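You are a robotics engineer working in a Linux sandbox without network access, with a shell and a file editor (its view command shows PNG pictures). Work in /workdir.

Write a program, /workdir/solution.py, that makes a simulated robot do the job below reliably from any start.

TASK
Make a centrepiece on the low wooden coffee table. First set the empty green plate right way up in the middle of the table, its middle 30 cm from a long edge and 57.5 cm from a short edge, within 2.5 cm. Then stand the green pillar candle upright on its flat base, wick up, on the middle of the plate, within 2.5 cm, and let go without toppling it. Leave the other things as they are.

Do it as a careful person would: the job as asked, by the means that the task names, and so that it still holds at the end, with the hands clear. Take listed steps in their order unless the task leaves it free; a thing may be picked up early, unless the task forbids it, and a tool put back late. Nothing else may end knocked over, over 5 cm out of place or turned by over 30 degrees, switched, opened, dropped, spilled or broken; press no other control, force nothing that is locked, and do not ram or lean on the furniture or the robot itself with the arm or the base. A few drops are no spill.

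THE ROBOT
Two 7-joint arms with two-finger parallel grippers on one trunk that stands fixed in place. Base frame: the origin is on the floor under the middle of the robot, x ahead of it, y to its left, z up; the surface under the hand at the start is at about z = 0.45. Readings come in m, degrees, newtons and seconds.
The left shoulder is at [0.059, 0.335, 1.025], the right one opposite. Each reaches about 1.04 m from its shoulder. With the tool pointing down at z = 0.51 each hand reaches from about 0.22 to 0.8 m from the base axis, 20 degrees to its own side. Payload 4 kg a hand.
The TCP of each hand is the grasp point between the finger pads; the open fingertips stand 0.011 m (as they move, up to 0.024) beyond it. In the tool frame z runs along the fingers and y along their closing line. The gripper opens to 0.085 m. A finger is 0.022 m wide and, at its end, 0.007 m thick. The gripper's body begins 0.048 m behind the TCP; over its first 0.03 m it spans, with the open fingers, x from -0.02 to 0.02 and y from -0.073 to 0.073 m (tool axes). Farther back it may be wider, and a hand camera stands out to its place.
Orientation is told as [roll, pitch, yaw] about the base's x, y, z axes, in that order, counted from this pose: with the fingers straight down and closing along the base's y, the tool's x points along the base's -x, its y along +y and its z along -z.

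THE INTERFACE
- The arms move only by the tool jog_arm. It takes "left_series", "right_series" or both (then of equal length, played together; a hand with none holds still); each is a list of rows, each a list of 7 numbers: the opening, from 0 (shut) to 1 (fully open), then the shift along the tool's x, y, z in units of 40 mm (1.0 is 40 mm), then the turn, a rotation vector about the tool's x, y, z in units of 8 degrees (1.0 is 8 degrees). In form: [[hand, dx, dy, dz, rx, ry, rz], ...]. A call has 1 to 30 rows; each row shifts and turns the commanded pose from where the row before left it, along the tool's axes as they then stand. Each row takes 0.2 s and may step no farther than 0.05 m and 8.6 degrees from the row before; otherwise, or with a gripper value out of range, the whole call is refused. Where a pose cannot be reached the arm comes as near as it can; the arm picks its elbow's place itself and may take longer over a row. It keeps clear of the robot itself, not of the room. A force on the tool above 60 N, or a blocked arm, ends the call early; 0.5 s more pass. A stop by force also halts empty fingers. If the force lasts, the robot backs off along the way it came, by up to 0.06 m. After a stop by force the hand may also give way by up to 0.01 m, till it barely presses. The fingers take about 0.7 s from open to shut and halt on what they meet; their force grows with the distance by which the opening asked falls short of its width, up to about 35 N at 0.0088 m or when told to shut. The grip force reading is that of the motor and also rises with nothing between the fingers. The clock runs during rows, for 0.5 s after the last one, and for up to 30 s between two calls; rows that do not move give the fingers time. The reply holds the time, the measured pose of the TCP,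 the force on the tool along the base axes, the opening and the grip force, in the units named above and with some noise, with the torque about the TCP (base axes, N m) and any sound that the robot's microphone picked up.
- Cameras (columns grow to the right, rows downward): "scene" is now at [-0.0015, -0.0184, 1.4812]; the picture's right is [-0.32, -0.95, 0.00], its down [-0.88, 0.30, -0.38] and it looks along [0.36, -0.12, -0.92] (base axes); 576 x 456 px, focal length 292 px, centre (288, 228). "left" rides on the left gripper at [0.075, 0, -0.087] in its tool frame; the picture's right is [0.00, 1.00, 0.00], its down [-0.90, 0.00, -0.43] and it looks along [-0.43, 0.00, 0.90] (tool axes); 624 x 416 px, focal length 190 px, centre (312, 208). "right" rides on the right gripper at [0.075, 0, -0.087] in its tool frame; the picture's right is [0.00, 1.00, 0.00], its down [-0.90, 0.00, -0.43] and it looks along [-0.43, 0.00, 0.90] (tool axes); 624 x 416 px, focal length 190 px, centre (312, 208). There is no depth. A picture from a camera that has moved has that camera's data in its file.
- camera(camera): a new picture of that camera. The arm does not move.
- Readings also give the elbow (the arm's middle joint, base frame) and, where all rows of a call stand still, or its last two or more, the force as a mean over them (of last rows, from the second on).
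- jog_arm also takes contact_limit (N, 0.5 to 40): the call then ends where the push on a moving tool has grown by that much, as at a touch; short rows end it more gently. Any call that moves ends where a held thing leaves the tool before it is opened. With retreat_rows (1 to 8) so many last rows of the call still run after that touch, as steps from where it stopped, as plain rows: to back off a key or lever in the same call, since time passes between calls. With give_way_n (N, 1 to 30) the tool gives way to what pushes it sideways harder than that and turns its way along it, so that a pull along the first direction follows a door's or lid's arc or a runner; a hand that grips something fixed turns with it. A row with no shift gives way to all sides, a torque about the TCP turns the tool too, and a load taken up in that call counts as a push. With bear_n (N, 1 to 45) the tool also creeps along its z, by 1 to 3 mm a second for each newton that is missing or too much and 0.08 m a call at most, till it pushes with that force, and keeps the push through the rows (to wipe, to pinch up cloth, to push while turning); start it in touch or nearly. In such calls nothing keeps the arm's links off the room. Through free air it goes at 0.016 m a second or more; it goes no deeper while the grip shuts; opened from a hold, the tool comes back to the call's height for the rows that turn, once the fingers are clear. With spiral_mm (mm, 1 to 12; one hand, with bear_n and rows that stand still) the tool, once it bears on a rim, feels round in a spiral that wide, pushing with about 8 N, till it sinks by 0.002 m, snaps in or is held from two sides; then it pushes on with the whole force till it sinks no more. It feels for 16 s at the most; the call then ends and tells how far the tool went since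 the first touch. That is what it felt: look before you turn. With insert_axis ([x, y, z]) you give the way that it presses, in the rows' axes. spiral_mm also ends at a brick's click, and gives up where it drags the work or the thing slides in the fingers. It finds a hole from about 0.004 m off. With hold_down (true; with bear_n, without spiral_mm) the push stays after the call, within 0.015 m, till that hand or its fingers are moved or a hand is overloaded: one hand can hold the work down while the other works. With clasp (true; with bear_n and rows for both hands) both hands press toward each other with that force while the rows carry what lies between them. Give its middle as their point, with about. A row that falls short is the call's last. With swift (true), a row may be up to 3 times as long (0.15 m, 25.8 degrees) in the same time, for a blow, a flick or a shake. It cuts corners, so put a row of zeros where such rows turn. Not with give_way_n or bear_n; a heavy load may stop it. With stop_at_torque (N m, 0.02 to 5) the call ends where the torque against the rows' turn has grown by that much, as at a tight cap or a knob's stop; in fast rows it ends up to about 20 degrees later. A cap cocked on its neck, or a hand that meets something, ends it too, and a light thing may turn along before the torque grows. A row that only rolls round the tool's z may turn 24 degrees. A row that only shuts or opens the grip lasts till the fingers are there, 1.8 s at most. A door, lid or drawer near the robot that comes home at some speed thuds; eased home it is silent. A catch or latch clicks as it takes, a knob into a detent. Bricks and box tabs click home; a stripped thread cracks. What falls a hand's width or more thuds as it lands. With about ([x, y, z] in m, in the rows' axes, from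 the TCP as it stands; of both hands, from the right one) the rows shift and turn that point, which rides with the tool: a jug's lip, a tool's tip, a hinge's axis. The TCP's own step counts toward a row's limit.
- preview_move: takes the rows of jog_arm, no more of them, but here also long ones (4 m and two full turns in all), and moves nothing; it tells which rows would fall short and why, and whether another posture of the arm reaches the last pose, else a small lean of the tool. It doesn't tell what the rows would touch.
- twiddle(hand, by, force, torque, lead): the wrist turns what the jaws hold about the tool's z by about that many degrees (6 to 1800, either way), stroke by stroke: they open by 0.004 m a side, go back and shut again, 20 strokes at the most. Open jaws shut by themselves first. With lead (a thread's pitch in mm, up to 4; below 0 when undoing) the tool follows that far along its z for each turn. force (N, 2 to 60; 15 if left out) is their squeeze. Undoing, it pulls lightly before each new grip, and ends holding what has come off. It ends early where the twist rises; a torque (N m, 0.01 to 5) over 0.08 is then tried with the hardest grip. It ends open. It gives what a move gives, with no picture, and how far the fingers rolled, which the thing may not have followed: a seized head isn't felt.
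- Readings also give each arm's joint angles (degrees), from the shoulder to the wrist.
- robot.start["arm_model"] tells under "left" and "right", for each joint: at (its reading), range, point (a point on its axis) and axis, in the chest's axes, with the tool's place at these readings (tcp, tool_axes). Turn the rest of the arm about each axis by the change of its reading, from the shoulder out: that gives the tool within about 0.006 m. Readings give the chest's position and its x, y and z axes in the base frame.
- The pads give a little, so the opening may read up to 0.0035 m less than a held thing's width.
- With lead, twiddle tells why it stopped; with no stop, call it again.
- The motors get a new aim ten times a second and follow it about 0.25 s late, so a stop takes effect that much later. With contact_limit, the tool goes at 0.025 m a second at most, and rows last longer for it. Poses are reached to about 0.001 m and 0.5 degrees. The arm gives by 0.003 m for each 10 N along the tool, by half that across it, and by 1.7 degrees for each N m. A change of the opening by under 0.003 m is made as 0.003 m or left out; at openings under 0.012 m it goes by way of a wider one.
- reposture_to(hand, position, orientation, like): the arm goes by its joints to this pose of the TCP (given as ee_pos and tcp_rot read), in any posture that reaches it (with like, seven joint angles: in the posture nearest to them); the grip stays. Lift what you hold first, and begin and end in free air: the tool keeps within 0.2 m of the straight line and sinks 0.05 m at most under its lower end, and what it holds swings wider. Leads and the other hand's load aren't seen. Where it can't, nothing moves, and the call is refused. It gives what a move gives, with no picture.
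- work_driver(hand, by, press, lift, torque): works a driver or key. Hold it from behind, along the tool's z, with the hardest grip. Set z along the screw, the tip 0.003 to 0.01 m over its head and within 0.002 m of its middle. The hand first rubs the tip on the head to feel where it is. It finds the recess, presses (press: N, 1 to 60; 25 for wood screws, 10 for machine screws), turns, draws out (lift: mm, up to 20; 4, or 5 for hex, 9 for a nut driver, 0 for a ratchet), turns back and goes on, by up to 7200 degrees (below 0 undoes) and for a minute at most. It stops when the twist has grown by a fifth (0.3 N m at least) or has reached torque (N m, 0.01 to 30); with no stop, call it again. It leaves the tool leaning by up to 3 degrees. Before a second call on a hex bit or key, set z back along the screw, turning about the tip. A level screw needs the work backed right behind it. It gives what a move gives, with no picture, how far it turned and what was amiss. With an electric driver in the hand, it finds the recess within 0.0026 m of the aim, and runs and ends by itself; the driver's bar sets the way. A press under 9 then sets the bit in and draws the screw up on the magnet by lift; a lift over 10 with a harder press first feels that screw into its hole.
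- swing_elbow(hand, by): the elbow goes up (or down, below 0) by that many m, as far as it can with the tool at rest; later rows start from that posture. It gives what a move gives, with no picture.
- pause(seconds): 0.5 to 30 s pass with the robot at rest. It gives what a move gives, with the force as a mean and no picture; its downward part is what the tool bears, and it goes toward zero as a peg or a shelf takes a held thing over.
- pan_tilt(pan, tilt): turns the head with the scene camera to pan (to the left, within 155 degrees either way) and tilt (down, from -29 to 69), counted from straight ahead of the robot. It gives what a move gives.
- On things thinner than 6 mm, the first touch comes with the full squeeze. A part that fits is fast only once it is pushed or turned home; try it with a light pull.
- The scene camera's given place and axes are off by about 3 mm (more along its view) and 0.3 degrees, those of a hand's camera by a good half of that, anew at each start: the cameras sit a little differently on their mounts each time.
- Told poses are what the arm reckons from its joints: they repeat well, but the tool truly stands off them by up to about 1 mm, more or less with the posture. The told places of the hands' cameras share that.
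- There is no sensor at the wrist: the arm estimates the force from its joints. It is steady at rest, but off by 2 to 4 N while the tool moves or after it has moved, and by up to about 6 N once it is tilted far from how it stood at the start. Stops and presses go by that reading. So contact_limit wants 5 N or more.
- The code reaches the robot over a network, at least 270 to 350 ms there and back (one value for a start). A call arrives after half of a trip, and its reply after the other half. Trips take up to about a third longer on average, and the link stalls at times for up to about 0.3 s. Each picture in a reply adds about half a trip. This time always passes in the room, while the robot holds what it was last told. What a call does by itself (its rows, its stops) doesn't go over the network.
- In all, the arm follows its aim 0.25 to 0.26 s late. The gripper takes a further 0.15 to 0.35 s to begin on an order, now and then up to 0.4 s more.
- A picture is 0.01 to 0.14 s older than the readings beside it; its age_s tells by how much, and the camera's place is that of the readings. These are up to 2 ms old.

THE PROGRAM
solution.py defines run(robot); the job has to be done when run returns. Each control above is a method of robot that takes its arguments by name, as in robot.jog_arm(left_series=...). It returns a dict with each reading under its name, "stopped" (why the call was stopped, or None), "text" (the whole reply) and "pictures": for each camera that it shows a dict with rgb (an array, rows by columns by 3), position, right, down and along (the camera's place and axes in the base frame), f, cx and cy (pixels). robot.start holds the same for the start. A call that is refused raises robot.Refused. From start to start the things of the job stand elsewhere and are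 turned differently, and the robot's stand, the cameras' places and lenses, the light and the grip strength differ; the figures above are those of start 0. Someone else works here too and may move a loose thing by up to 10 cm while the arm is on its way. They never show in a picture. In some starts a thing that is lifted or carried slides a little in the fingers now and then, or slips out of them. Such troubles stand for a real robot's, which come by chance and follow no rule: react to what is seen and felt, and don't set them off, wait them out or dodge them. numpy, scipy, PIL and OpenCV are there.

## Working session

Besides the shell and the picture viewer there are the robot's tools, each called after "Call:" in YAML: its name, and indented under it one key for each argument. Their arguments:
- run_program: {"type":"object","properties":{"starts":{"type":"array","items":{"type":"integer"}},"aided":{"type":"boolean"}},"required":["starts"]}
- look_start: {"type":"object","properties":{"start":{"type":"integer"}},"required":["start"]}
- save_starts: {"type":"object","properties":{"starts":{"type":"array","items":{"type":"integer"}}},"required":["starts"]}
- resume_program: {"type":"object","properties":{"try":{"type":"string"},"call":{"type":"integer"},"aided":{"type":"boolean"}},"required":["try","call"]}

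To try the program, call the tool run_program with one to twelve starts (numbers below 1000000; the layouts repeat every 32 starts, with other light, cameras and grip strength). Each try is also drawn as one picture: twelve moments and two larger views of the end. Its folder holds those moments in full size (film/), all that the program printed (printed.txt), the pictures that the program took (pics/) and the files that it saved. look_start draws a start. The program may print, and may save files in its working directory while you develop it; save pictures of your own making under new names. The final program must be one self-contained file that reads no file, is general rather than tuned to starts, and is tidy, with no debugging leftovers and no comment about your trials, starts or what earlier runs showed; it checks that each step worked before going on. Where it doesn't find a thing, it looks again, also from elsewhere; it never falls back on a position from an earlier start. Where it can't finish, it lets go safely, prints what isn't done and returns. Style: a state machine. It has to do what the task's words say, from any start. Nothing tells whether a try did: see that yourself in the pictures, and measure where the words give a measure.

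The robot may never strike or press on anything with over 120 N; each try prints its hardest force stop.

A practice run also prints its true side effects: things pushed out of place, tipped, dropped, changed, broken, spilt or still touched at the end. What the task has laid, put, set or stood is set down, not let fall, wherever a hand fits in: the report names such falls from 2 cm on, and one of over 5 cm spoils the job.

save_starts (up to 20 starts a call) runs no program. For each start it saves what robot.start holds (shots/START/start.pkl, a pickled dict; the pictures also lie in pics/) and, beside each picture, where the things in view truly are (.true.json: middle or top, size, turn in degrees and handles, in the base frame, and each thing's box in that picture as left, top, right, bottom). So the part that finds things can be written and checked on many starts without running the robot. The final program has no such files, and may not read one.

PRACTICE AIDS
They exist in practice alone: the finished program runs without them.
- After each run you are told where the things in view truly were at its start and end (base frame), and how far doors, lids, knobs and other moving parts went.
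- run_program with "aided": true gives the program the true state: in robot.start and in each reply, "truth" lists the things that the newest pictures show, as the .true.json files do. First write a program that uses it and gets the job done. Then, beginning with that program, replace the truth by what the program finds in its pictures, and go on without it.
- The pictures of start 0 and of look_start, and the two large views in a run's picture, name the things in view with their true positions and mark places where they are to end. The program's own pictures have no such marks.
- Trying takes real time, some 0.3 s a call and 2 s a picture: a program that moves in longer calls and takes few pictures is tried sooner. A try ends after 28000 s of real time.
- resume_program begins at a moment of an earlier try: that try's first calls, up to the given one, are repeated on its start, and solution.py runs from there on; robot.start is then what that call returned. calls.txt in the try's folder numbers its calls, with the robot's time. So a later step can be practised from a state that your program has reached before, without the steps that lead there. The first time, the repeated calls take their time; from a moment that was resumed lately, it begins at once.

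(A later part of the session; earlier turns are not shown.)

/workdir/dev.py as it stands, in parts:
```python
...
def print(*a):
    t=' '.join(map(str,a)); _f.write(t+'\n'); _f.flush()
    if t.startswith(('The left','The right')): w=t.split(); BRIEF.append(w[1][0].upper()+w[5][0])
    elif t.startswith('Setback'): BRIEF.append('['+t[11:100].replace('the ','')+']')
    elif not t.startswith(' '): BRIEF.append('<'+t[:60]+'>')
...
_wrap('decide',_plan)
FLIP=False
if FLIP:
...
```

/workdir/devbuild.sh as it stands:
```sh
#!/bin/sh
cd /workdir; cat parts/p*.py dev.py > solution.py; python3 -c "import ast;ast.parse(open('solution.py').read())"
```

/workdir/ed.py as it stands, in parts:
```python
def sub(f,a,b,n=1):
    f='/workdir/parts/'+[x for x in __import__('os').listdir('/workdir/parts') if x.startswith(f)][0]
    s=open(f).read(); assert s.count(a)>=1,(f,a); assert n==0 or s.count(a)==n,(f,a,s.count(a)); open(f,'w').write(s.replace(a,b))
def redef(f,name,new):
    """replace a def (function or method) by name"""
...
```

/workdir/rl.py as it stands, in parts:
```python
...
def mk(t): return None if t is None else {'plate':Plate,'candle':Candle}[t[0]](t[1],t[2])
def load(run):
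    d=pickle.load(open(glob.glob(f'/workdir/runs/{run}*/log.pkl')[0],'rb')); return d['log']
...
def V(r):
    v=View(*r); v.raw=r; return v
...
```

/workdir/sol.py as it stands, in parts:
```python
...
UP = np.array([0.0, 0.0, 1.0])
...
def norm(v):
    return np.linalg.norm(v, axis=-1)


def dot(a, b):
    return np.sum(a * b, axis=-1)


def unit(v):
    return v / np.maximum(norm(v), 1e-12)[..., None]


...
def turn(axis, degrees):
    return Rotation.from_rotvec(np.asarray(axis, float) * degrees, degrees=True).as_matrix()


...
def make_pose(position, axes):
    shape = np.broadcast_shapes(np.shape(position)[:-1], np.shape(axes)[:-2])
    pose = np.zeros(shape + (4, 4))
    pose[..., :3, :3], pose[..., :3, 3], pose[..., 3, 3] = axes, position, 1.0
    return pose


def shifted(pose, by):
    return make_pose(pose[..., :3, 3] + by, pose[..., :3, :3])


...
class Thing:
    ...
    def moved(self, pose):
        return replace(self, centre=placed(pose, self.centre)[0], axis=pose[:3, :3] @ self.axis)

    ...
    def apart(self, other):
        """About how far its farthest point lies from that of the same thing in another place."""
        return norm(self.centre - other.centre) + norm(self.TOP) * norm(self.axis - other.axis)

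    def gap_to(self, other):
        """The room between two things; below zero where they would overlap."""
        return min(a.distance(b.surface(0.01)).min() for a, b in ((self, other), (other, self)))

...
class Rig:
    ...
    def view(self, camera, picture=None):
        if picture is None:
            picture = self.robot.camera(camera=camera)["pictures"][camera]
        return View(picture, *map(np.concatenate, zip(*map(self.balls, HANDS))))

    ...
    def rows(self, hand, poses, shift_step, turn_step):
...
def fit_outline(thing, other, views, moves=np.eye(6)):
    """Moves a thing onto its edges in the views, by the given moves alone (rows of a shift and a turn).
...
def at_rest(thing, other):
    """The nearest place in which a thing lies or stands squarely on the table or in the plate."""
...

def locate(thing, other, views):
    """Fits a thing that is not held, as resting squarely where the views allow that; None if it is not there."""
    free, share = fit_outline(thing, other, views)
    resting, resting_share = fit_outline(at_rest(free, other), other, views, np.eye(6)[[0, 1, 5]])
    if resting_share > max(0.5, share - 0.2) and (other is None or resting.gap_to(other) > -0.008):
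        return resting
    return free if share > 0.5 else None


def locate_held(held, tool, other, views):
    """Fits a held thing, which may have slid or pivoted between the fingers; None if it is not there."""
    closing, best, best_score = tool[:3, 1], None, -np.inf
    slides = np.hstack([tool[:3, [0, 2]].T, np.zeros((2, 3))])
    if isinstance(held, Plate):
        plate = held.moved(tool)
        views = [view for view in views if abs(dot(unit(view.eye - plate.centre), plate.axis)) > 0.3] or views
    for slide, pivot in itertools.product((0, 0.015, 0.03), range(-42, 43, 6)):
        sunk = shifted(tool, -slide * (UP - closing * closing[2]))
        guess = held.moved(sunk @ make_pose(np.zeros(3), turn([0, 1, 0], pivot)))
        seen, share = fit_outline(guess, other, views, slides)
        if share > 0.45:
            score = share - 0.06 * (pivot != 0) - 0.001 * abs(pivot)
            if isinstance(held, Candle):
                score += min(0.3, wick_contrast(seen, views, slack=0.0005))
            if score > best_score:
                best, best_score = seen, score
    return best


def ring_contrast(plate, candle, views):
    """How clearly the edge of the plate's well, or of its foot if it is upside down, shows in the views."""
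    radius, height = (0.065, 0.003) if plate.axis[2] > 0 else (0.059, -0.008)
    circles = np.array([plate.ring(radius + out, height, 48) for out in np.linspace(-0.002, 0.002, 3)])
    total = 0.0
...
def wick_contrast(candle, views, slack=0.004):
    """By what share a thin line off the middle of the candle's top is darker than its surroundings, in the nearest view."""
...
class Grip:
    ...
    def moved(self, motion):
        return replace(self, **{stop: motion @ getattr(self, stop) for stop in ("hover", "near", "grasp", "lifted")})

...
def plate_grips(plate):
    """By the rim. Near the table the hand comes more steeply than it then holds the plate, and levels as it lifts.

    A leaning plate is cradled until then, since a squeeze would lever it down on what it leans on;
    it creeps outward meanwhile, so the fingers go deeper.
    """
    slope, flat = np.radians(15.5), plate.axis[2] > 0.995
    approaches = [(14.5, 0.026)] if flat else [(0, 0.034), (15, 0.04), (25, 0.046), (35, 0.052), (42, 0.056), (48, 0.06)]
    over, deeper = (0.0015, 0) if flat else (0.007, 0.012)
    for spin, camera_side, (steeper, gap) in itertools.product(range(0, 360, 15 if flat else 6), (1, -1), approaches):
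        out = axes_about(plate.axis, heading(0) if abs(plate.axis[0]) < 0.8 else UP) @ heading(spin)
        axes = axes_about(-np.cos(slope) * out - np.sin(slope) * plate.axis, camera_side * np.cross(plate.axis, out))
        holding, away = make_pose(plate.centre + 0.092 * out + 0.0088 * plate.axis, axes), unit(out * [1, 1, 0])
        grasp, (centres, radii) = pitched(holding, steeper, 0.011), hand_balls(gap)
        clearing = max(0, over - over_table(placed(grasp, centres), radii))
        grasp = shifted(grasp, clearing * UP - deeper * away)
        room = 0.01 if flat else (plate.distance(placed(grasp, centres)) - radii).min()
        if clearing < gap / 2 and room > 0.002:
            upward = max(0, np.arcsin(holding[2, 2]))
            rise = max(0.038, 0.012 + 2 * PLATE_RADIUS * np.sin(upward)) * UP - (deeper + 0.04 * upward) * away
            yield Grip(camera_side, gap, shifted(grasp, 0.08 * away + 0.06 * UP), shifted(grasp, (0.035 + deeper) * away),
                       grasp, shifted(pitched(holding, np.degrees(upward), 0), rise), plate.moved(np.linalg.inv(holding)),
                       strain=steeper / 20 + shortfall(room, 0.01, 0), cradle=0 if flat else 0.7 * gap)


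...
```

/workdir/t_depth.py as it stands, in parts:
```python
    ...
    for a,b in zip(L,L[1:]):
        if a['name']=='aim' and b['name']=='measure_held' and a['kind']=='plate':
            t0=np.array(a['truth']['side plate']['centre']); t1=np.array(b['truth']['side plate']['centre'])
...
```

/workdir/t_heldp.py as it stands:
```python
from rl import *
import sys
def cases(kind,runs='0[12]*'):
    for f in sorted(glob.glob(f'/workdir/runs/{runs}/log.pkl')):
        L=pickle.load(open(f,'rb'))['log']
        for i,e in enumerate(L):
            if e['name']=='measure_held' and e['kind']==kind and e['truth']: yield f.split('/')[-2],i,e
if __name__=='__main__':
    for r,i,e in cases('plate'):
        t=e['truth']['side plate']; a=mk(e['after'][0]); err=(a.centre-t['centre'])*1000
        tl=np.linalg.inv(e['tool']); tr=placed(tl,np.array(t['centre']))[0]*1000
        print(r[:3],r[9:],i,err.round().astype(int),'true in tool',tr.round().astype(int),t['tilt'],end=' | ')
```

View /workdir/v/t.png

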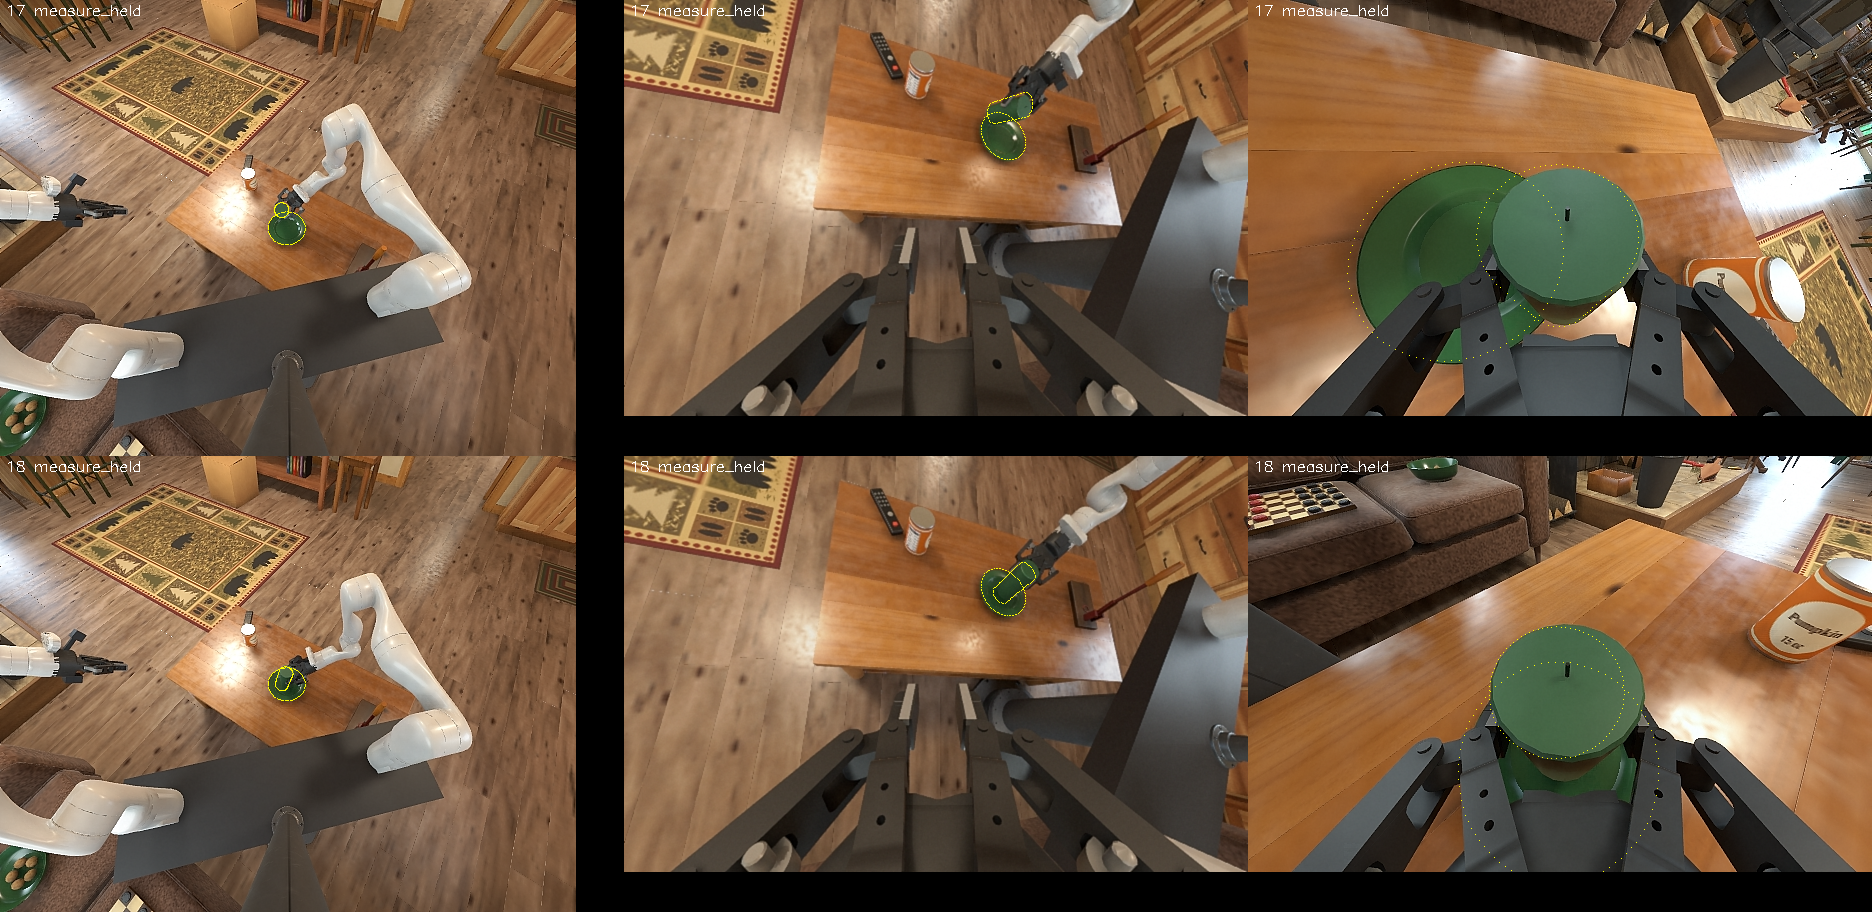

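```bash
cd /workdir && cat t_heldq.py t_rest.py; cat ed.py
```

```text
from t_heldp import *
kind=sys.argv[1]; k=['plate','candle'].index(kind); name=('side plate','pillar candle')[k]
out=[]
for r,i,e in cases(kind):
    if r.startswith('018_start21') and i>20: continue
    t=e['truth'][name]; vs=[V(x) for x in e['views'][-3:]]; held=mk(e['held'])
    if kind=='plate': s=np.sign(held.centre[1]); held=Plate(np.array([0,s*0.015,0.1]),unit(np.array([0,np.sign(held.axis[1])*np.cos(.25),-s*np.sign(held.axis[1])*np.sin(.25)])))if 0 else replace(held,centre=np.array([0,s*0.015,0.1]))
    else: held=replace(held,centre=held.centre*[1,0,1])
    t0=time.process_time(); a=locate_held(held,e['tool'],mk(e['things'][1-k]),vs); dt=time.process_time()-t0
    old=mk(e['after'][k])
    out.append((r,i,np.nan if a is None else norm(a.centre-t['centre']),np.nan if a is None else a.tilt-t['tilt'],norm(old.centre-t['centre']),old.tilt-t['tilt'],dt))
A=np.array([o[2:] for o in out]); print(len(A),'none',np.isnan(A[:,0]).sum()); print(np.nanpercentile(np.abs(A)*[1000,1,1000,1,1],[50,90,100],axis=0).round(1))
for o in out:
    if not(o[2]<0.007 and abs(o[3])<3): print(o[0],o[1],np.round(np.array(o[2:6])*[1000,1,1000,1],1))
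from rl import *
import collections
rows=[]
M=np.eye(6)[[0,1,5]]
for f in sorted(glob.glob('/workdir/runs/0[12]*/log.pkl')):
    L=pickle.load(open(f,'rb'))['log']
    for i,e in enumerate(L[:42]):
        if e['name'] not in('aim','check','survey') or not e['truth'] or any(t is None for t in e['after']): continue
        vs=[V(r) for r in (e['views'][-11:] if e['name']=='survey' else e['views'][-3:])]
        th=[mk(t) for t in e['after']]
        for k,name in enumerate(('side plate','pillar candle')):
            t=e['truth'][name]; a=th[k]
            if e['name']=='aim' and e['kind']!=a.NAME: continue
            if norm(a.centre-t['centre'])>0.02: continue
            fr,sf=fit_outline(a,th[1-k],vs); r0=at_rest(fr,th[1-k]); rs,sr=fit_outline(r0,th[1-k],vs,M)
            resting=t['tilt'] in(0,90) and abs(r0.centre[2]-t['centre'][2])<0.0025
            rows.append((f.split('/')[-2],i,e['name'],a.NAME,resting,sf,sr,fr.apart(r0),fr.centre[2]-r0.centre[2],norm(fr.centre-t['centre']),norm(rs.centre-t['centre'])))
pickle.dump(rows,open('rest.pkl','wb'))
for nm in('plate','candle'):
  for res in(True,False):
    R=[r for r in rows if r[3]==nm and r[4]==res]; d=np.array([r[5]-r[6] for r in R])
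    print(nm,res,len(R),'sf-sr pct',np.nanpercentile(d,[0,5,50,95,99,100]).round(2),'apart',np.percentile([r[7] for r in R],[0,5,50,95,100]).round(3),'sr',np.nanpercentile([r[6] for r in R],[0,5,50,100]).round(2),'err',np.percentile([r[10] for r in R],[50,95,100]).round(3))
    for r in sorted(R,key=lambda r:(r[6]-r[5])*(1 if res else -1))[:4]: print('   ',r[:3],np.round(r[5:],3))
def sub(f,a,b,n=1):
    f='/workdir/parts/'+[x for x in __import__('os').listdir('/workdir/parts') if x.startswith(f)][0]
    s=open(f).read(); assert s.count(a)>=1,(f,a); assert n==0 or s.count(a)==n,(f,a,s.count(a)); open(f,'w').write(s.replace(a,b))
def redef(f,name,new):
    """replace a def (function or method) by name"""
    import re,os
    f='/workdir/parts/'+[x for x in os.listdir('/workdir/parts') if x.startswith(f)][0]
    L=open(f).read().split('\n'); idx=[i for i,l in enumerate(L) if re.match(r'\s*def '+name+r'\(',l)]; assert len(idx)==1,(name,idx)
    i=idx[0]; ind=len(L[i])-len(L[i].lstrip()); j=i+1
    while j<len(L) and (not L[j].strip() or len(L[j])-len(L[j].lstrip())>ind): j+=1
    while not L[j-1].strip(): j-=1
    open(f,'w').write('\n'.join(L[:i]+(new.strip('\n').split('\n') if new else [])+L[j+(0 if new else 1):]))
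```

```bash
cd /workdir && cat > t_held2.py <<'E'
"""held fits: error in the tool's axes for variants"""
from rl import *
kind=sys.argv[1]; k=['plate','candle'].index(kind); name=('side plate','pillar candle')[k]
def lh(held,tool,other,views,free):
    closing,best,best_score=tool[:3,1],None,-np.inf
    slides=np.eye(6)[:3] if free else np.hstack([tool[:3,[0,2]].T,np.zeros((2,3))])
    if isinstance(held,Plate):
        plate=held.moved(tool); views=[v for v in views if abs(dot(unit(v.eye-plate.centre),plate.axis))>0.3] or views
    for slide,pivot in itertools.product((0,0.015,0.03),range(-42,43,6)):
        sunk=shifted(tool,-slide*(UP-closing*closing[2]))
        guess=held.moved(sunk@make_pose(np.zeros(3),turn([0,1,0],pivot)))
        seen,share=fit_outline(guess,other,views,slides)
        aside=dot(seen.centre-guess.centre,closing)
        if share>0.45 and abs(aside)<0.008:
            score=share-0.06*(pivot!=0)-0.001*abs(pivot)
            if isinstance(held,Candle): score+=min(0.3,wick_contrast(seen,views,slack=0.0005))
            if score>best_score: best,best_score=(replace(seen,centre=seen.centre-aside*closing),share,pivot),score
    return best
out=[]
for f in sorted(glob.glob('runs/02[078]*/log.pkl')):
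    L=pickle.load(open(f,'rb'))['log']
    for i,e in enumerate(L):
        if e['name']!='measure_held' or e['kind']!=kind or e['held'] is None: continue
        t=e['truth'][name]; vs=[V(x) for x in e['views'][-3:]]; held=mk(e['held']); row=[]
        if f.startswith('runs/028_start92') and i==19: continue
        if kind=='candle': held=replace(held,centre=held.centre*[1,0,1])
        for free in (0,1):
            a=lh(held,e['tool'],mk(e['things'][1-k]),vs,free)
            row+=[np.nan]*3 if a is None else [norm(a[0].centre-t['centre'])*1e3,a[0].tilt-t['tilt'],a[1]]
        out.append((f.split('/')[1],i,row))
A=np.array([o[2] for o in out]); print(len(A),'none',np.isnan(A).sum(0)); print(np.nanpercentile(np.abs(A),[0,5,50,90,98,100],axis=0).round(2))
for o in out:
    r=o[2]
    if not(r[0]<8 and r[3]<8 and abs(r[1])<4 and abs(r[4])<4): print(o[0],o[1],np.round(r,2))
E
(OMP_NUM_THREADS=1 timeout 560 python3 t_held2.py candle > c.out 2>&1 &) ; OMP_NUM_THREADS=1 timeout 560 python3 t_held2.py plate > p.out 2>&1; sleep 1; cat p.out; cat c.out
```

```text
112 none [0 0 0 4 4 4]
[[ 0.79  0.    0.6   1.15  0.    0.63]
 [ 1.36  0.22  0.71  1.72  0.21  0.71]
 [ 4.27  0.87  0.93  4.44  0.9   0.96]
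 [ 8.41  2.78  0.98  8.26  2.78  0.99]
 [12.37  4.1   0.99 11.84  4.05  1.  ]
 [15.6   5.8   1.   13.28  5.8   1.  ]]
020_start72 18 [ 7.28 -0.7   0.7  10.28  1.49  0.75]
020_start72 19 [12.07 -2.6   0.93 11.96 -2.6   0.94]
020_start77 9 [ 4.28 -1.    0.86 10.89  1.36  0.86]
020_start77 10 [13.68 -2.8   0.77 13.28 -1.39  0.81]
020_start78 4 [12.46 -0.8   0.9  12.09 -0.8   0.9 ]
020_start78 5 [15.6  -0.78  0.93   nan   nan   nan]
020_start78 11 [ 8.57 -0.78  0.97  7.96 -0.78  0.97]
020_start79 18 [ 9.81 -0.8   0.72  8.95 -0.8   0.72]
020_start81 13 [11.13  0.22  0.84   nan   nan   nan]
020_start81 19 [ 8.76 -1.    0.9    nan   nan   nan]
027_start102 4 [4.7  4.12 0.83 6.4  4.12 0.84]
027_start102 5 [ 6.63 -1.31  0.94  9.87 -0.12  0.95]
027_start102 6 [ 8.97 -2.52  0.92 11.07 -0.2   0.94]
027_start102 8 [10.03 -4.    0.86  8.09  2.37  0.95]
027_start38 6 [ 8.28 -0.3   0.92  7.95  0.26  0.92]
027_start6 4 [3.19 4.15 0.86 4.62 4.15 0.88]
027_start70 4 [6.58 5.8  0.76 7.37 5.8  0.79]
027_start70 5 [7.07 1.87 0.92 8.68 3.6  0.91]
027_start70 6 [ 9.06 -1.19  0.89  7.3  -0.17  0.92]
027_start70 8 [ 8.42 -2.8   0.75  8.67 -2.8   0.75]
028_start83 37 [ 6.48 -0.5   0.79   nan   nan   nan]
028_start89 4 [5.75 0.5  0.78 8.7  0.5  0.76]
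```

```bash
cd /workdir && sleep 120; cat c.out; pgrep -fa t_held2
```

```text
6779 timeout 560 python3 t_held2.py candle
```

```bash
cd /workdir && while pgrep -f "python3.13 t_held2" >/dev/null; do sleep 5; done; cat c.out
```

```text
214 none [0 0 0 0 0 0]
[[ 0.22  0.    0.49  0.23  0.    0.61]
 [ 0.72  0.06  0.64  0.71  0.06  0.66]
 [ 2.33  0.29  0.84  2.29  0.3   0.85]
 [ 4.28  1.28  0.93  4.31  1.34  0.94]
 [ 5.49  4.4   0.97  5.37  5.65  0.97]
 [17.37 11.7   0.98  6.97  6.11  0.98]]
020_start72 11 [3.51 4.   0.83 3.62 4.   0.82]
020_start73 13 [2.47 0.4  0.66 4.67 6.11 0.76]
020_start78 17 [ 4.94 -6.    0.77  4.81 -6.    0.77]
020_start78 18 [6.62 5.3  0.66 6.45 5.3  0.68]
020_start78 19 [ 6.99 -5.88  0.66  6.97 -5.88  0.69]
028_start91 11 [ 2.81 -0.12  0.82  5.37 -5.77  0.8 ]
028_start91 12 [ 2.75 -0.12  0.83  5.34 -5.77  0.8 ]
028_start92 18 [17.37 11.7   0.49  1.16  0.32  0.63]
028_start93 13 [ 3.55 -4.54  0.7   5.02  1.08  0.68]
```

```bash
cd /workdir && cat > t_held3.py <<'E'
from rl import *
part=int(sys.argv[1]); out=[]; n=0
for f in sorted(glob.glob('runs/02[078]*/log.pkl')):
    L=pickle.load(open(f,'rb'))['log']
    for i,e in enumerate(L):
        if e['name']!='measure_held' or e['held'] is None: continue
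        n+=1
        if n%2!=part or f.startswith('runs/028_start92') and i==19: continue
        kind=e['kind']; k=['plate','candle'].index(kind); t=e['truth'][('side plate','pillar candle')[k]]
        views=[V(x) for x in e['views'][-3:]]; held=mk(e['held']); tool=e['tool']; other=mk(e['things'][1-k]); closing=tool[:3,1]; rows=[]
        if k: held=replace(held,centre=held.centre*[1,0,1])
        else: p=held.moved(tool); views=[v for v in views if abs(dot(unit(v.eye-p.centre),p.axis))>0.3] or views
        for slide,pivot in itertools.product((0,0.015,0.03),range(-24,25,6)):
            sunk=shifted(tool,-slide*(UP-closing*closing[2]))
            guess=held.moved(sunk@make_pose(np.zeros(3),turn([0,1,0],pivot)))
            seen,share=fit_outline(guess,other,views,np.eye(6)[:3]); aside=dot(seen.centre-guess.centre,closing)
            rows.append((slide,pivot,share,wick_contrast(seen,views,slack=.0005) if k else 0,wick_contrast(seen,views,slack=.0015) if k else 0,aside,norm(seen.centre-aside*closing-t['centre']),seen.tilt-t['tilt'],norm(seen.centre-aside*closing-held.moved(tool).centre)))
        out.append((f.split('/')[1],i,kind,np.array(rows)))
pickle.dump(out,open(f'held{part}.pkl','wb'))
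E
export OMP_NUM_THREADS=1; python3 t_held3.py 0 & python3 t_held3.py 1; wait
cat > t_held4.py <<'E'
import pickle,numpy as np
D=pickle.load(open('held0.pkl','rb'))+pickle.load(open('held1.pkl','rb'))
for kind in('candle','plate'):
  for pen,pd,w,wk,mv in [(.06,.001,1,3,0),(.1,.001,1,3,0),(.15,.001,1,3,0),(.06,.001,1,4,0),(.1,.001,1,4,0),(.06,.001,.5,3,0),(.06,.001,0,3,0),(.03,.001,1,3,10),(.06,.001,1,3,5),(.06,.001,1,3,10)]:
    if kind=='plate' and (w!=1 or wk!=3): continue
    E=[]
    for r,i,k,R in D:
        if k!=kind: continue
        s=np.where(R[:,2]>.45,R[:,2]-pen*(R[:,1]!=0)-pd*abs(R[:,1])+w*np.minimum(.3,R[:,wk])-mv*R[:,8],-9); b=R[s.argmax()]; E.append((b[6]*1e3,abs(b[7]),abs(b[5])*1e3))
    E=np.array(E); print(kind,pen,pd,w,wk,mv,np.percentile(E,[90,98,100],axis=0).T.round(1).tolist(),(E[:,1]>3.5).sum())
E
python3 t_held4.py
```

```text
candle 0.06 0.001 1 3 0 [[4.3, 5.4, 7.0], [1.3, 5.6, 6.1], [2.2, 2.7, 4.9]] 8
candle 0.1 0.001 1 3 0 [[4.2, 5.5, 8.8], [1.1, 3.9, 6.7], [2.2, 2.7, 4.9]] 6
candle 0.15 0.001 1 3 0 [[4.2, 5.5, 8.8], [1.1, 4.2, 6.7], [2.2, 2.7, 4.9]] 7
candle 0.06 0.001 1 4 0 [[4.3, 5.5, 7.0], [1.3, 5.0, 6.1], [2.2, 2.7, 4.9]] 8
candle 0.1 0.001 1 4 0 [[4.2, 5.5, 8.8], [1.3, 4.0, 6.7], [2.2, 2.7, 4.9]] 7
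candle 0.06 0.001 0.5 3 0 [[4.2, 5.5, 7.0], [1.3, 5.0, 6.1], [2.2, 2.7, 4.9]] 7
candle 0.06 0.001 0 3 0 [[4.4, 6.0, 14.3], [1.5, 5.7, 12.8], [2.2, 2.7, 4.9]] 9
candle 0.03 0.001 1 3 10 [[4.2, 5.4, 7.0], [1.1, 3.9, 6.1], [2.2, 2.7, 4.9]] 6
candle 0.06 0.001 1 3 5 [[4.2, 5.4, 7.0], [1.1, 3.4, 5.9], [2.2, 2.7, 4.9]] 4
candle 0.06 0.001 1 3 10 [[4.2, 5.5, 8.8], [1.1, 3.9, 6.7], [2.2, 2.7, 4.9]] 6
plate 0.06 0.001 1 3 0 [[12.0, 20.9, 47.2], [2.8, 4.0, 5.8], [10.7, 23.3, 27.3]] 3
plate 0.1 0.001 1 3 0 [[12.0, 20.9, 47.2], [2.8, 4.1, 5.8], [10.6, 23.3, 27.3]] 4
plate 0.15 0.001 1 3 0 [[12.0, 20.9, 47.2], [2.8, 4.1, 5.8], [10.6, 23.3, 27.3]] 4
plate 0.03 0.001 1 3 10 [[7.5, 12.1, 14.3], [3.1, 4.4, 5.9], [8.4, 12.7, 21.5]] 9
plate 0.06 0.001 1 3 5 [[8.1, 14.1, 21.1], [2.9, 4.0, 5.8], [9.8, 13.4, 21.5]] 4
plate 0.06 0.001 1 3 10 [[7.8, 12.1, 14.3], [2.9, 4.1, 5.8], [8.4, 12.7, 21.5]] 6
```

```bash
cd /workdir && python3 - <<'E'
from ed import *
redef('p4','locate_held','''
def locate_held(held, tool, other, views):
    """Fits a held thing, which may have slid or pivoted between the fingers; None if it is not there.

    The candle is so near the hand's camera that its fit also has to take up that camera's sideways offset.
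    """
    before, closing, is_candle = held.moved(tool), tool[:3, 1], isinstance(held, Candle)
    slides = np.hstack([tool[:3, :3].T, np.zeros((3, 3))])[[0, 1, 2] if is_candle else [0, 2]]
    if not is_candle:
        views = [view for view in views if abs(dot(unit(view.eye - before.centre), before.axis)) > 0.3] or views
    best, best_score = None, -np.inf
    for slide, pivot in itertools.product((0, 0.015, 0.03), range(-42, 43, 6)):
        sunk = shifted(tool, -slide * (UP - closing * closing[2]))
        guess = held.moved(sunk @ make_pose(np.zeros(3), turn([0, 1, 0], pivot)))
        seen, share = fit_outline(guess, other, views, slides)
        if share > 0.45:
            shift = seen.centre - before.centre
            score = share - 0.06 * (pivot != 0) - 0.001 * abs(pivot) - 5 * norm(shift)
            if is_candle:
                score += min(0.3, wick_contrast(seen, views, slack=0.0005))
            if score > best_score:
                best, best_score = replace(seen, centre=seen.centre - dot(shift, closing) * closing), score
    return best
''')
E
cat > t_rest2.py <<'E'
from rl import *
rows=[]
for f in sorted(glob.glob('runs/02[078]*/log.pkl')):
    L=pickle.load(open(f,'rb'))['log']
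    for i,e in enumerate(L):
        if e['name'] not in('aim','survey') or not e['truth'] or any(t is None for t in e['after']): continue
        vs=[V(r) for r in (e['views'][-11:] if e['name']=='survey' else e['views'][-3:])]
        th=[mk(t) for t in e['after']]
        for k,name in enumerate(('side plate','pillar candle')):
            t=e['truth'][name]; a=th[k]
            if e['name']=='aim' and e['kind']!=a.NAME: continue
            if norm(a.centre-t['centre'])>0.02: continue
            fr,sf=fit_outline(a,th[1-k],vs); r0=at_rest(fr,th[1-k]); r1,s1=fit_outline(r0,th[1-k],vs,np.eye(6)[[0,1,5]])
            r2,s2=fit_outline(r0,th[1-k],vs,np.eye(6)[[0,1,2,5]]); dz=r2.centre[2]-r0.centre[2]; r2=at_rest(r2,th[1-k])
            resting=t['tilt'] in(0,90) and abs(r0.centre[2]-t['centre'][2])<0.0025
            near=e['name']=='aim' and L[min(i+1,len(L)-1)]['name'] in('measure_held','confirm_wick')
            rows.append((f.split('/')[-2],i,'near' if near else e['name'],a.NAME,resting,sf,s1,s2,fr.apart(r0),dz,r1.gap_to(th[1-k]),*[norm((x.centre-t['centre'])[:2]) for x in(fr,r1,r2)]))
pickle.dump(rows,open('rest.pkl','wb'))
for nm in('plate','candle'):
  for st in('survey','aim','near'):
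    R=np.array([r[5:] for r in rows if r[3]==nm and r[4] and r[2]==st])
    print(nm,st,len(R),'xy err free/rest/restz',(np.percentile(R[:,-3:],[50,90,100],axis=0).T*1e3).round(1).tolist(),'sf-s1',np.percentile(R[:,0]-R[:,1],[90,100]).round(2),'sf-s2',np.percentile(R[:,0]-R[:,2],[90,100]).round(2),'apart',np.percentile(R[:,3],[90,100]).round(3),'dz',np.abs(R[:,4]).max().round(4))
for r in rows:
    if not r[4] and r[8]<.1: print(r[:4],np.round(r[5:11],3))
E
python3 t_rest2.py
```

```text
plate survey 87 xy err free/rest/restz [[1.6, 4.5, 7.6], [1.6, 4.5, 8.4], [1.6, 4.6, 7.6]] sf-s1 [0.01 0.03] sf-s2 [0.   0.02] apart [0.009 0.009] dz 0.0062
plate aim 72 xy err free/rest/restz [[2.5, 4.9, 6.2], [4.0, 6.6, 9.2], [2.6, 5.3, 6.5]] sf-s1 [0.14 0.32] sf-s2 [0.01 0.09] apart [0.007 0.012] dz 0.0112
plate near 28 xy err free/rest/restz [[2.1, 4.7, 6.0], [3.9, 8.0, 9.6], [2.4, 4.7, 8.3]] sf-s1 [0.17 0.22] sf-s2 [0.02 0.09] apart [0.005 0.006] dz 0.0037
candle survey 87 xy err free/rest/restz [[2.1, 3.3, 9.3], [2.0, 2.9, 4.8], [2.0, 3.2, 5.0]] sf-s1 [0.01 0.09] sf-s2 [0.   0.03] apart [0.005 0.016] dz 0.0064
candle aim 160 xy err free/rest/restz [[2.1, 12.3, 20.2], [1.5, 3.9, 4.9], [1.5, 3.5, 4.8]] sf-s1 [0.01 0.05] sf-s2 [0.01 0.06] apart [0.026 0.039] dz 0.0081
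candle near 51 xy err free/rest/restz [[1.9, 3.3, 5.3], [1.6, 3.5, 4.6], [1.9, 3.2, 5.3]] sf-s1 [0.01 0.04] sf-s2 [0.   0.01] apart [0.004 0.005] dz 0.0043
('020_start76', 0, 'survey', 'candle') [ 0.77   0.51   0.704  0.024  0.017 -0.016]
('020_start76', 1, 'aim', 'candle') [ 0.754  0.437  0.666  0.025  0.018 -0.015]
('020_start76', 2, 'aim', 'candle') [ 0.804  0.401  0.714  0.024  0.012 -0.016]
('020_start76', 3, 'near', 'candle') [ 0.718  0.381  0.617  0.026  0.008 -0.016]
('027_start102', 0, 'survey', 'plate') [ 0.89   0.544  0.638  0.07   0.016 -0.021]
('027_start102', 1, 'aim', 'plate') [ 0.915  0.541  0.573  0.074  0.015 -0.021]
('027_start102', 2, 'aim', 'plate') [ 0.884  0.473  0.53   0.07   0.011 -0.021]
('027_start102', 3, 'near', 'plate') [ 0.844  0.455  0.492  0.071  0.008 -0.021]
('027_start38', 0, 'survey', 'plate') [ 0.892  0.562  0.662  0.069  0.017 -0.021]
('027_start38', 1, 'aim', 'plate') [ 0.907  0.561  0.597  0.072  0.014 -0.021]
('027_start38', 2, 'aim', 'plate') [ 0.882  0.513  0.549  0.068  0.006 -0.021]
('027_start38', 3, 'near', 'plate') [ 0.822  0.483  0.54   0.069  0.004 -0.021]
('027_start6', 0, 'survey', 'plate') [ 0.909  0.536  0.629  0.073  0.018 -0.021]
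('027_start6', 1, 'aim', 'plate') [ 0.917  0.514  0.576  0.075  0.018 -0.021]
('027_start6', 2, 'aim', 'plate') [ 0.903  0.454  0.475  0.074  0.013 -0.021]
('027_start6', 3, 'near', 'plate') [ 0.862  0.384  0.48   0.072  0.018 -0.021]
('027_start70', 0, 'survey', 'plate') [ 0.885  0.536  0.624  0.073  0.017 -0.021]
('027_start70', 1, 'aim', 'plate') [ 0.873  0.534  0.608  0.074  0.013 -0.021]
('027_start70', 2, 'aim', 'plate') [ 0.894  0.473  0.524  0.073  0.01  -0.021]
('027_start70', 3, 'near', 'plate') [ 0.855  0.441  0.512  0.071  0.018 -0.021]
('028_start65', 0, 'survey', 'candle') [ 0.727  0.573  0.704  0.021  0.014 -0.016]
('028_start65', 1, 'aim', 'candle') [ 0.729  0.518  0.67   0.022  0.015 -0.015]
('028_start65', 2, 'aim', 'candle') [ 0.745  0.47   0.684  0.022  0.011 -0.016]
('028_start65', 3, 'near', 'candle') [ 0.693  0.505  0.644  0.023  0.008 -0.016]
('028_start93', 0, 'survey', 'candle') [ 0.729  0.507  0.691  0.025  0.018 -0.02 ]
('028_start93', 1, 'aim', 'candle') [ 0.758  0.516  0.719  0.024  0.019 -0.02 ]
('028_start93', 2, 'aim', 'candle') [ 0.782  0.538  0.705  0.028  0.015 -0.021]
('028_start93', 3, 'near', 'candle') [ 0.715  0.531  0.642  0.03   0.01  -0.02 ]
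('028_start93', 7, 'survey', 'candle') [ 0.713  0.515  0.673  0.024  0.017 -0.021]
('028_start93', 8, 'aim', 'candle') [ 0.747  0.501  0.722  0.023  0.019 -0.018]
('028_start93', 9, 'aim', 'candle') [ 0.728  0.46   0.699  0.028  0.018 -0.019]
('028_start93', 10, 'near', 'candle') [ 0.684  0.524  0.626  0.029  0.015 -0.019]
```

```bash
cd /workdir && python3 - <<'E'
from ed import *
redef('p4','locate','''
def locate(thing, other, views):
    """Fits a thing that is not held, as resting squarely where the views allow that; None if it is not there."""
    free, share = fit_outline(thing, other, views)
    square, square_share = fit_outline(at_rest(free, other), other, views, np.eye(6)[[0, 1, 2, 5]])
    resting = at_rest(square, other)
    possible = resting.apart(square) < 0.015 and (other is None or resting.gap_to(other) > -0.008)
    if possible and square_share > max(0.5, share - 0.2):
        return resting
    return free if share > 0.5 else None
''')
sub('p6','over, deeper = (0.0015, 0) if flat','over, deeper = (0.0015, 0.003) if flat')
E
sed -i 's/^FLIP=False/FLIP=True/' dev.py && ./devbuild.sh
```

```text
(no output)
```

Call:
run_program:
  starts: [98,103,107,108,111,117]
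  aided: true

```text
start 98: the program ran to its end; ended at 271 s after 171 calls; force stops 0; side effects: none; picture: runs/029_start98/film.png
truly, at the start (base frame, m): side plate middle [0.562, -0.032, 0.461], turned 123.0 degrees; coffee table top top [0.548, -0.159, 0.45], turned -45.0 degrees; pillar candle middle [0.758, -0.033, 0.483], turned -46.0 degrees
truly, at the end (base frame, m): side plate middle [0.55, -0.157, 0.461], turned 122.0 degrees; coffee table top top [0.548, -0.159, 0.45], turned -45.0 degrees; pillar candle middle [0.553, -0.153, 0.515], turned -163.0 degrees; lever nutcracker lever middle [0.247, -0.431, 0.62], turned to 0.0 degrees (shut 0.0, open 75.0)
truly, parts that move: lever nutcracker lever turns from 0 (shut) to 75 (open) degrees: 0 at the start, 0 to 0 on the way, 0 at the end; television remote channel key slides from 0 (shut) to 3 (open) mm: -0 at the start, -0 to -0 on the way, -0 at the end
Lp <No way is found to move the next thing.> Rc <The centrepiece is made.>

start 103: the program ran to its end; ended at 366 s after 210 calls; force stops 0; side effects: none; picture: runs/029_start103/film.png
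truly, at the start (base frame, m): side plate middle [0.554, 0.11, 0.461], turned 156.0 degrees; coffee table top top [0.7, -0.175, 0.45], turned 0.0 degrees; pillar candle middle [0.76, 0.089, 0.483], turned -1.0 degrees
truly, at the end (base frame, m): side plate middle [0.697, -0.176, 0.461], turned 127.0 degrees; coffee table top top [0.7, -0.175, 0.45], turned 0.0 degrees; pillar candle middle [0.699, -0.175, 0.515], turned 149.0 degrees; lever nutcracker lever middle [0.679, -0.58, 0.62], turned to 0.0 degrees (shut 0.0, open 75.0)
truly, parts that move: lever nutcracker lever turns from 0 (shut) to 75 (open) degrees: 0 at the start, 0 to 0 on the way, 0 at the end; television remote channel key slides from 0 (shut) to 3 (open) mm: -0 at the start, -0 to -0 on the way, -0 at the end
Rp [REACH: plate is no longer where it was.] Rp <No way is found to move the next thing.> Rc <The centrepiece is made.>

start 107: the program ran to its end; ended at 468 s after 296 calls; force stops 0; side effects: none; picture: runs/029_start107/film.png
truly, at the start (base frame, m): side plate middle [0.726, -0.091, 0.461], turned 73.0 degrees; coffee table top top [0.775, 0.1, 0.45], turned 90.0 degrees; pillar candle middle [0.577, 0.065, 0.483], turned 89.0 degrees
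truly, at the end (base frame, m): side plate middle [0.775, 0.094, 0.461], turned 89.0 degrees; coffee table top top [0.775, 0.1, 0.45], turned 90.0 degrees; pillar candle middle [0.587, 0.25, 0.51], turned -152.0 degrees
truly, parts that move: television remote power key slides from 0 (shut) to 3 (open) mm: -0 at the start, -0 to -0 on the way, -0 at the end; television remote channel key slides from 0 (shut) to 3 (open) mm: -0 at the start, -0 to -0 on the way, -0 at the end; lever nutcracker lever turns from 0 (shut) to 75 (open) degrees: 0 at the start, 0 to 0 on the way, 0 at the end
Rp Lc Lc [REACH: left hand did not arrive (out of reach).] Lc [REACH: wick is not at this end of candle.] <No way is found to move the next thing.> <No way is found to move the next thing.> <No way is found to move the next thing.> <No way is found to move the next thing.> <No way is found to move the next thing.> <Not done: the candle is not seen upright on the middle of th>

start 108: the program ran to its end; ended at 495 s after 337 calls; force stops 0; side effects: none; picture: runs/029_start108/film.png
truly, at the start (base frame, m): side plate middle [0.572, -0.154, 0.461], turned -170.0 degrees; coffee table top top [0.513, -0.124, 0.45], turned -45.0 degrees; pillar candle middle [0.612, -0.126, 0.497], turned -49.0 degrees; lever nutcracker lever middle [0.212, -0.395, 0.62], turned to 0.0 degrees (shut 0.0, open 75.0)
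truly, at the end (base frame, m): side plate middle [0.515, -0.124, 0.461], turned -153.0 degrees; coffee table top top [0.513, -0.124, 0.45], turned -45.0 degrees; pillar candle middle [0.519, -0.124, 0.515], turned 108.0 degrees; lever nutcracker lever middle [0.212, -0.395, 0.62], turned to 0.0 degrees (shut 0.0, open 75.0)
truly, parts that move: lever nutcracker lever turns from 0 (shut) to 75 (open) degrees: 0 at the start, 0 to 0 on the way, 0 at the end; television remote channel key slides from 0 (shut) to 3 (open) mm: -0 at the start, -0 to -0 on the way, -0 at the end; television remote power key slides from 0 (shut) to 3 (open) mm: -0 at the start, -0 to -0 on the way, -0 at the end
Rc [REACH: wick is not at this end of candle.] Rc Rp Lc [GRASP: candle does not sit well in fingers.] Lc [REACH: candle is no longer where it was.] Lc <The centrepiece is made.>

start 111: the program ran to its end; ended at 1522 s after 932 calls; force stops 0; side effects: none; picture: runs/029_start111/film.png
truly, at the start (base frame, m): side plate middle [0.498, 0.067, 0.461], turned 42.0 degrees; coffee table top top [0.65, -0.125, 0.45], turned 0.0 degrees; pillar candle middle [0.71, 0.015, 0.483], turned -1.0 degrees
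truly, at the end (base frame, m): side plate middle [0.647, -0.124, 0.461], turned 10.0 degrees; pillar candle middle [0.642, -0.094, 0.495], turned 42.0 degrees; food can middle [0.73, 0.142, 0.504], turned 0.0 degrees; lever nutcracker lever middle [0.629, -0.53, 0.62], turned to 0.0 degrees (shut 0.0, open 75.0); television remote middle [0.83, 0.242, 0.459], turned 118.0 degrees
truly, parts that move: lever nutcracker lever turns from 0 (shut) to 75 (open) degrees: 0 at the start, 0 to 0 on the way, 0 at the end; television remote channel key slides from 0 (shut) to 3 (open) mm: -0 at the start, -0 to -0 on the way, -0 at the end
<No way is found to move the next thing.> Rc Rp Rc [CARRY: candle has slipped out of fingers.] Rc [REACH: wick is not at this end of candle.] Lc [REACH: candle is no longer where it was.] Lc [REACH: candle is no longer where it was.] Lc [REACH: candle is no longer where it was.] Lc [REACH: candle is no longer where it was.] Lc [REACH: candle is no longer where it was.] Lc [REACH: candle is no longer where it was.] Lc [REACH: candle is no longer where it was.] Lc [REACH: candle is no longer where it was.] Lc [REACH: candle is no longer where it was.] Lc [REACH: candle is no longer where it was.] Lc [REACH: candle is no longer where it was.] Lc [REACH: candle is no longer where it was.] Lc [REACH: candle is no longer where it was.] Lc [REACH: candle is no longer where it was.] Lc [REACH: candle is no longer where it was.] Lc [REACH: candle is no longer where it was.] Lc [REACH: candle is no longer where it was.] Lc [REACH: candle is no longer where it was.] Lc [REACH: candle is no longer where it was.] <Not done: the candle is not seen upright on the middle of th>

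start 117: the program ran to its end; ended at 391 s after 236 calls; force stops 0; side effects: none; picture: runs/029_start117/film.png
truly, at the start (base frame, m): side plate middle [0.707, -0.101, 0.461], turned 108.0 degrees; coffee table top top [0.825, 0.05, 0.45], turned 90.0 degrees; pillar candle middle [0.698, 0.11, 0.483], turned 89.0 degrees; food can middle [0.571, 0.13, 0.504], turned 90.0 degrees
truly, at the end (base frame, m): side plate middle [0.832, 0.047, 0.461], turned 108.0 degrees; coffee table top top [0.825, 0.05, 0.45], turned 90.0 degrees; pillar candle middle [0.833, 0.046, 0.515], turned 128.0 degrees
truly, parts that move: television remote power key slides from 0 (shut) to 3 (open) mm: -0 at the start, -0 to -0 on the way, -0 at the end; television remote channel key slides from 0 (shut) to 3 (open) mm: -0 at the start, -0 to -0 on the way, -0 at the end; lever nutcracker lever turns from 0 (shut) to 75 (open) degrees: 0 at the start, 0 to 0 on the way, 0 at the end
<No way is found to move the next thing.> Lc Rp Lc <The centrepiece is made.>
```

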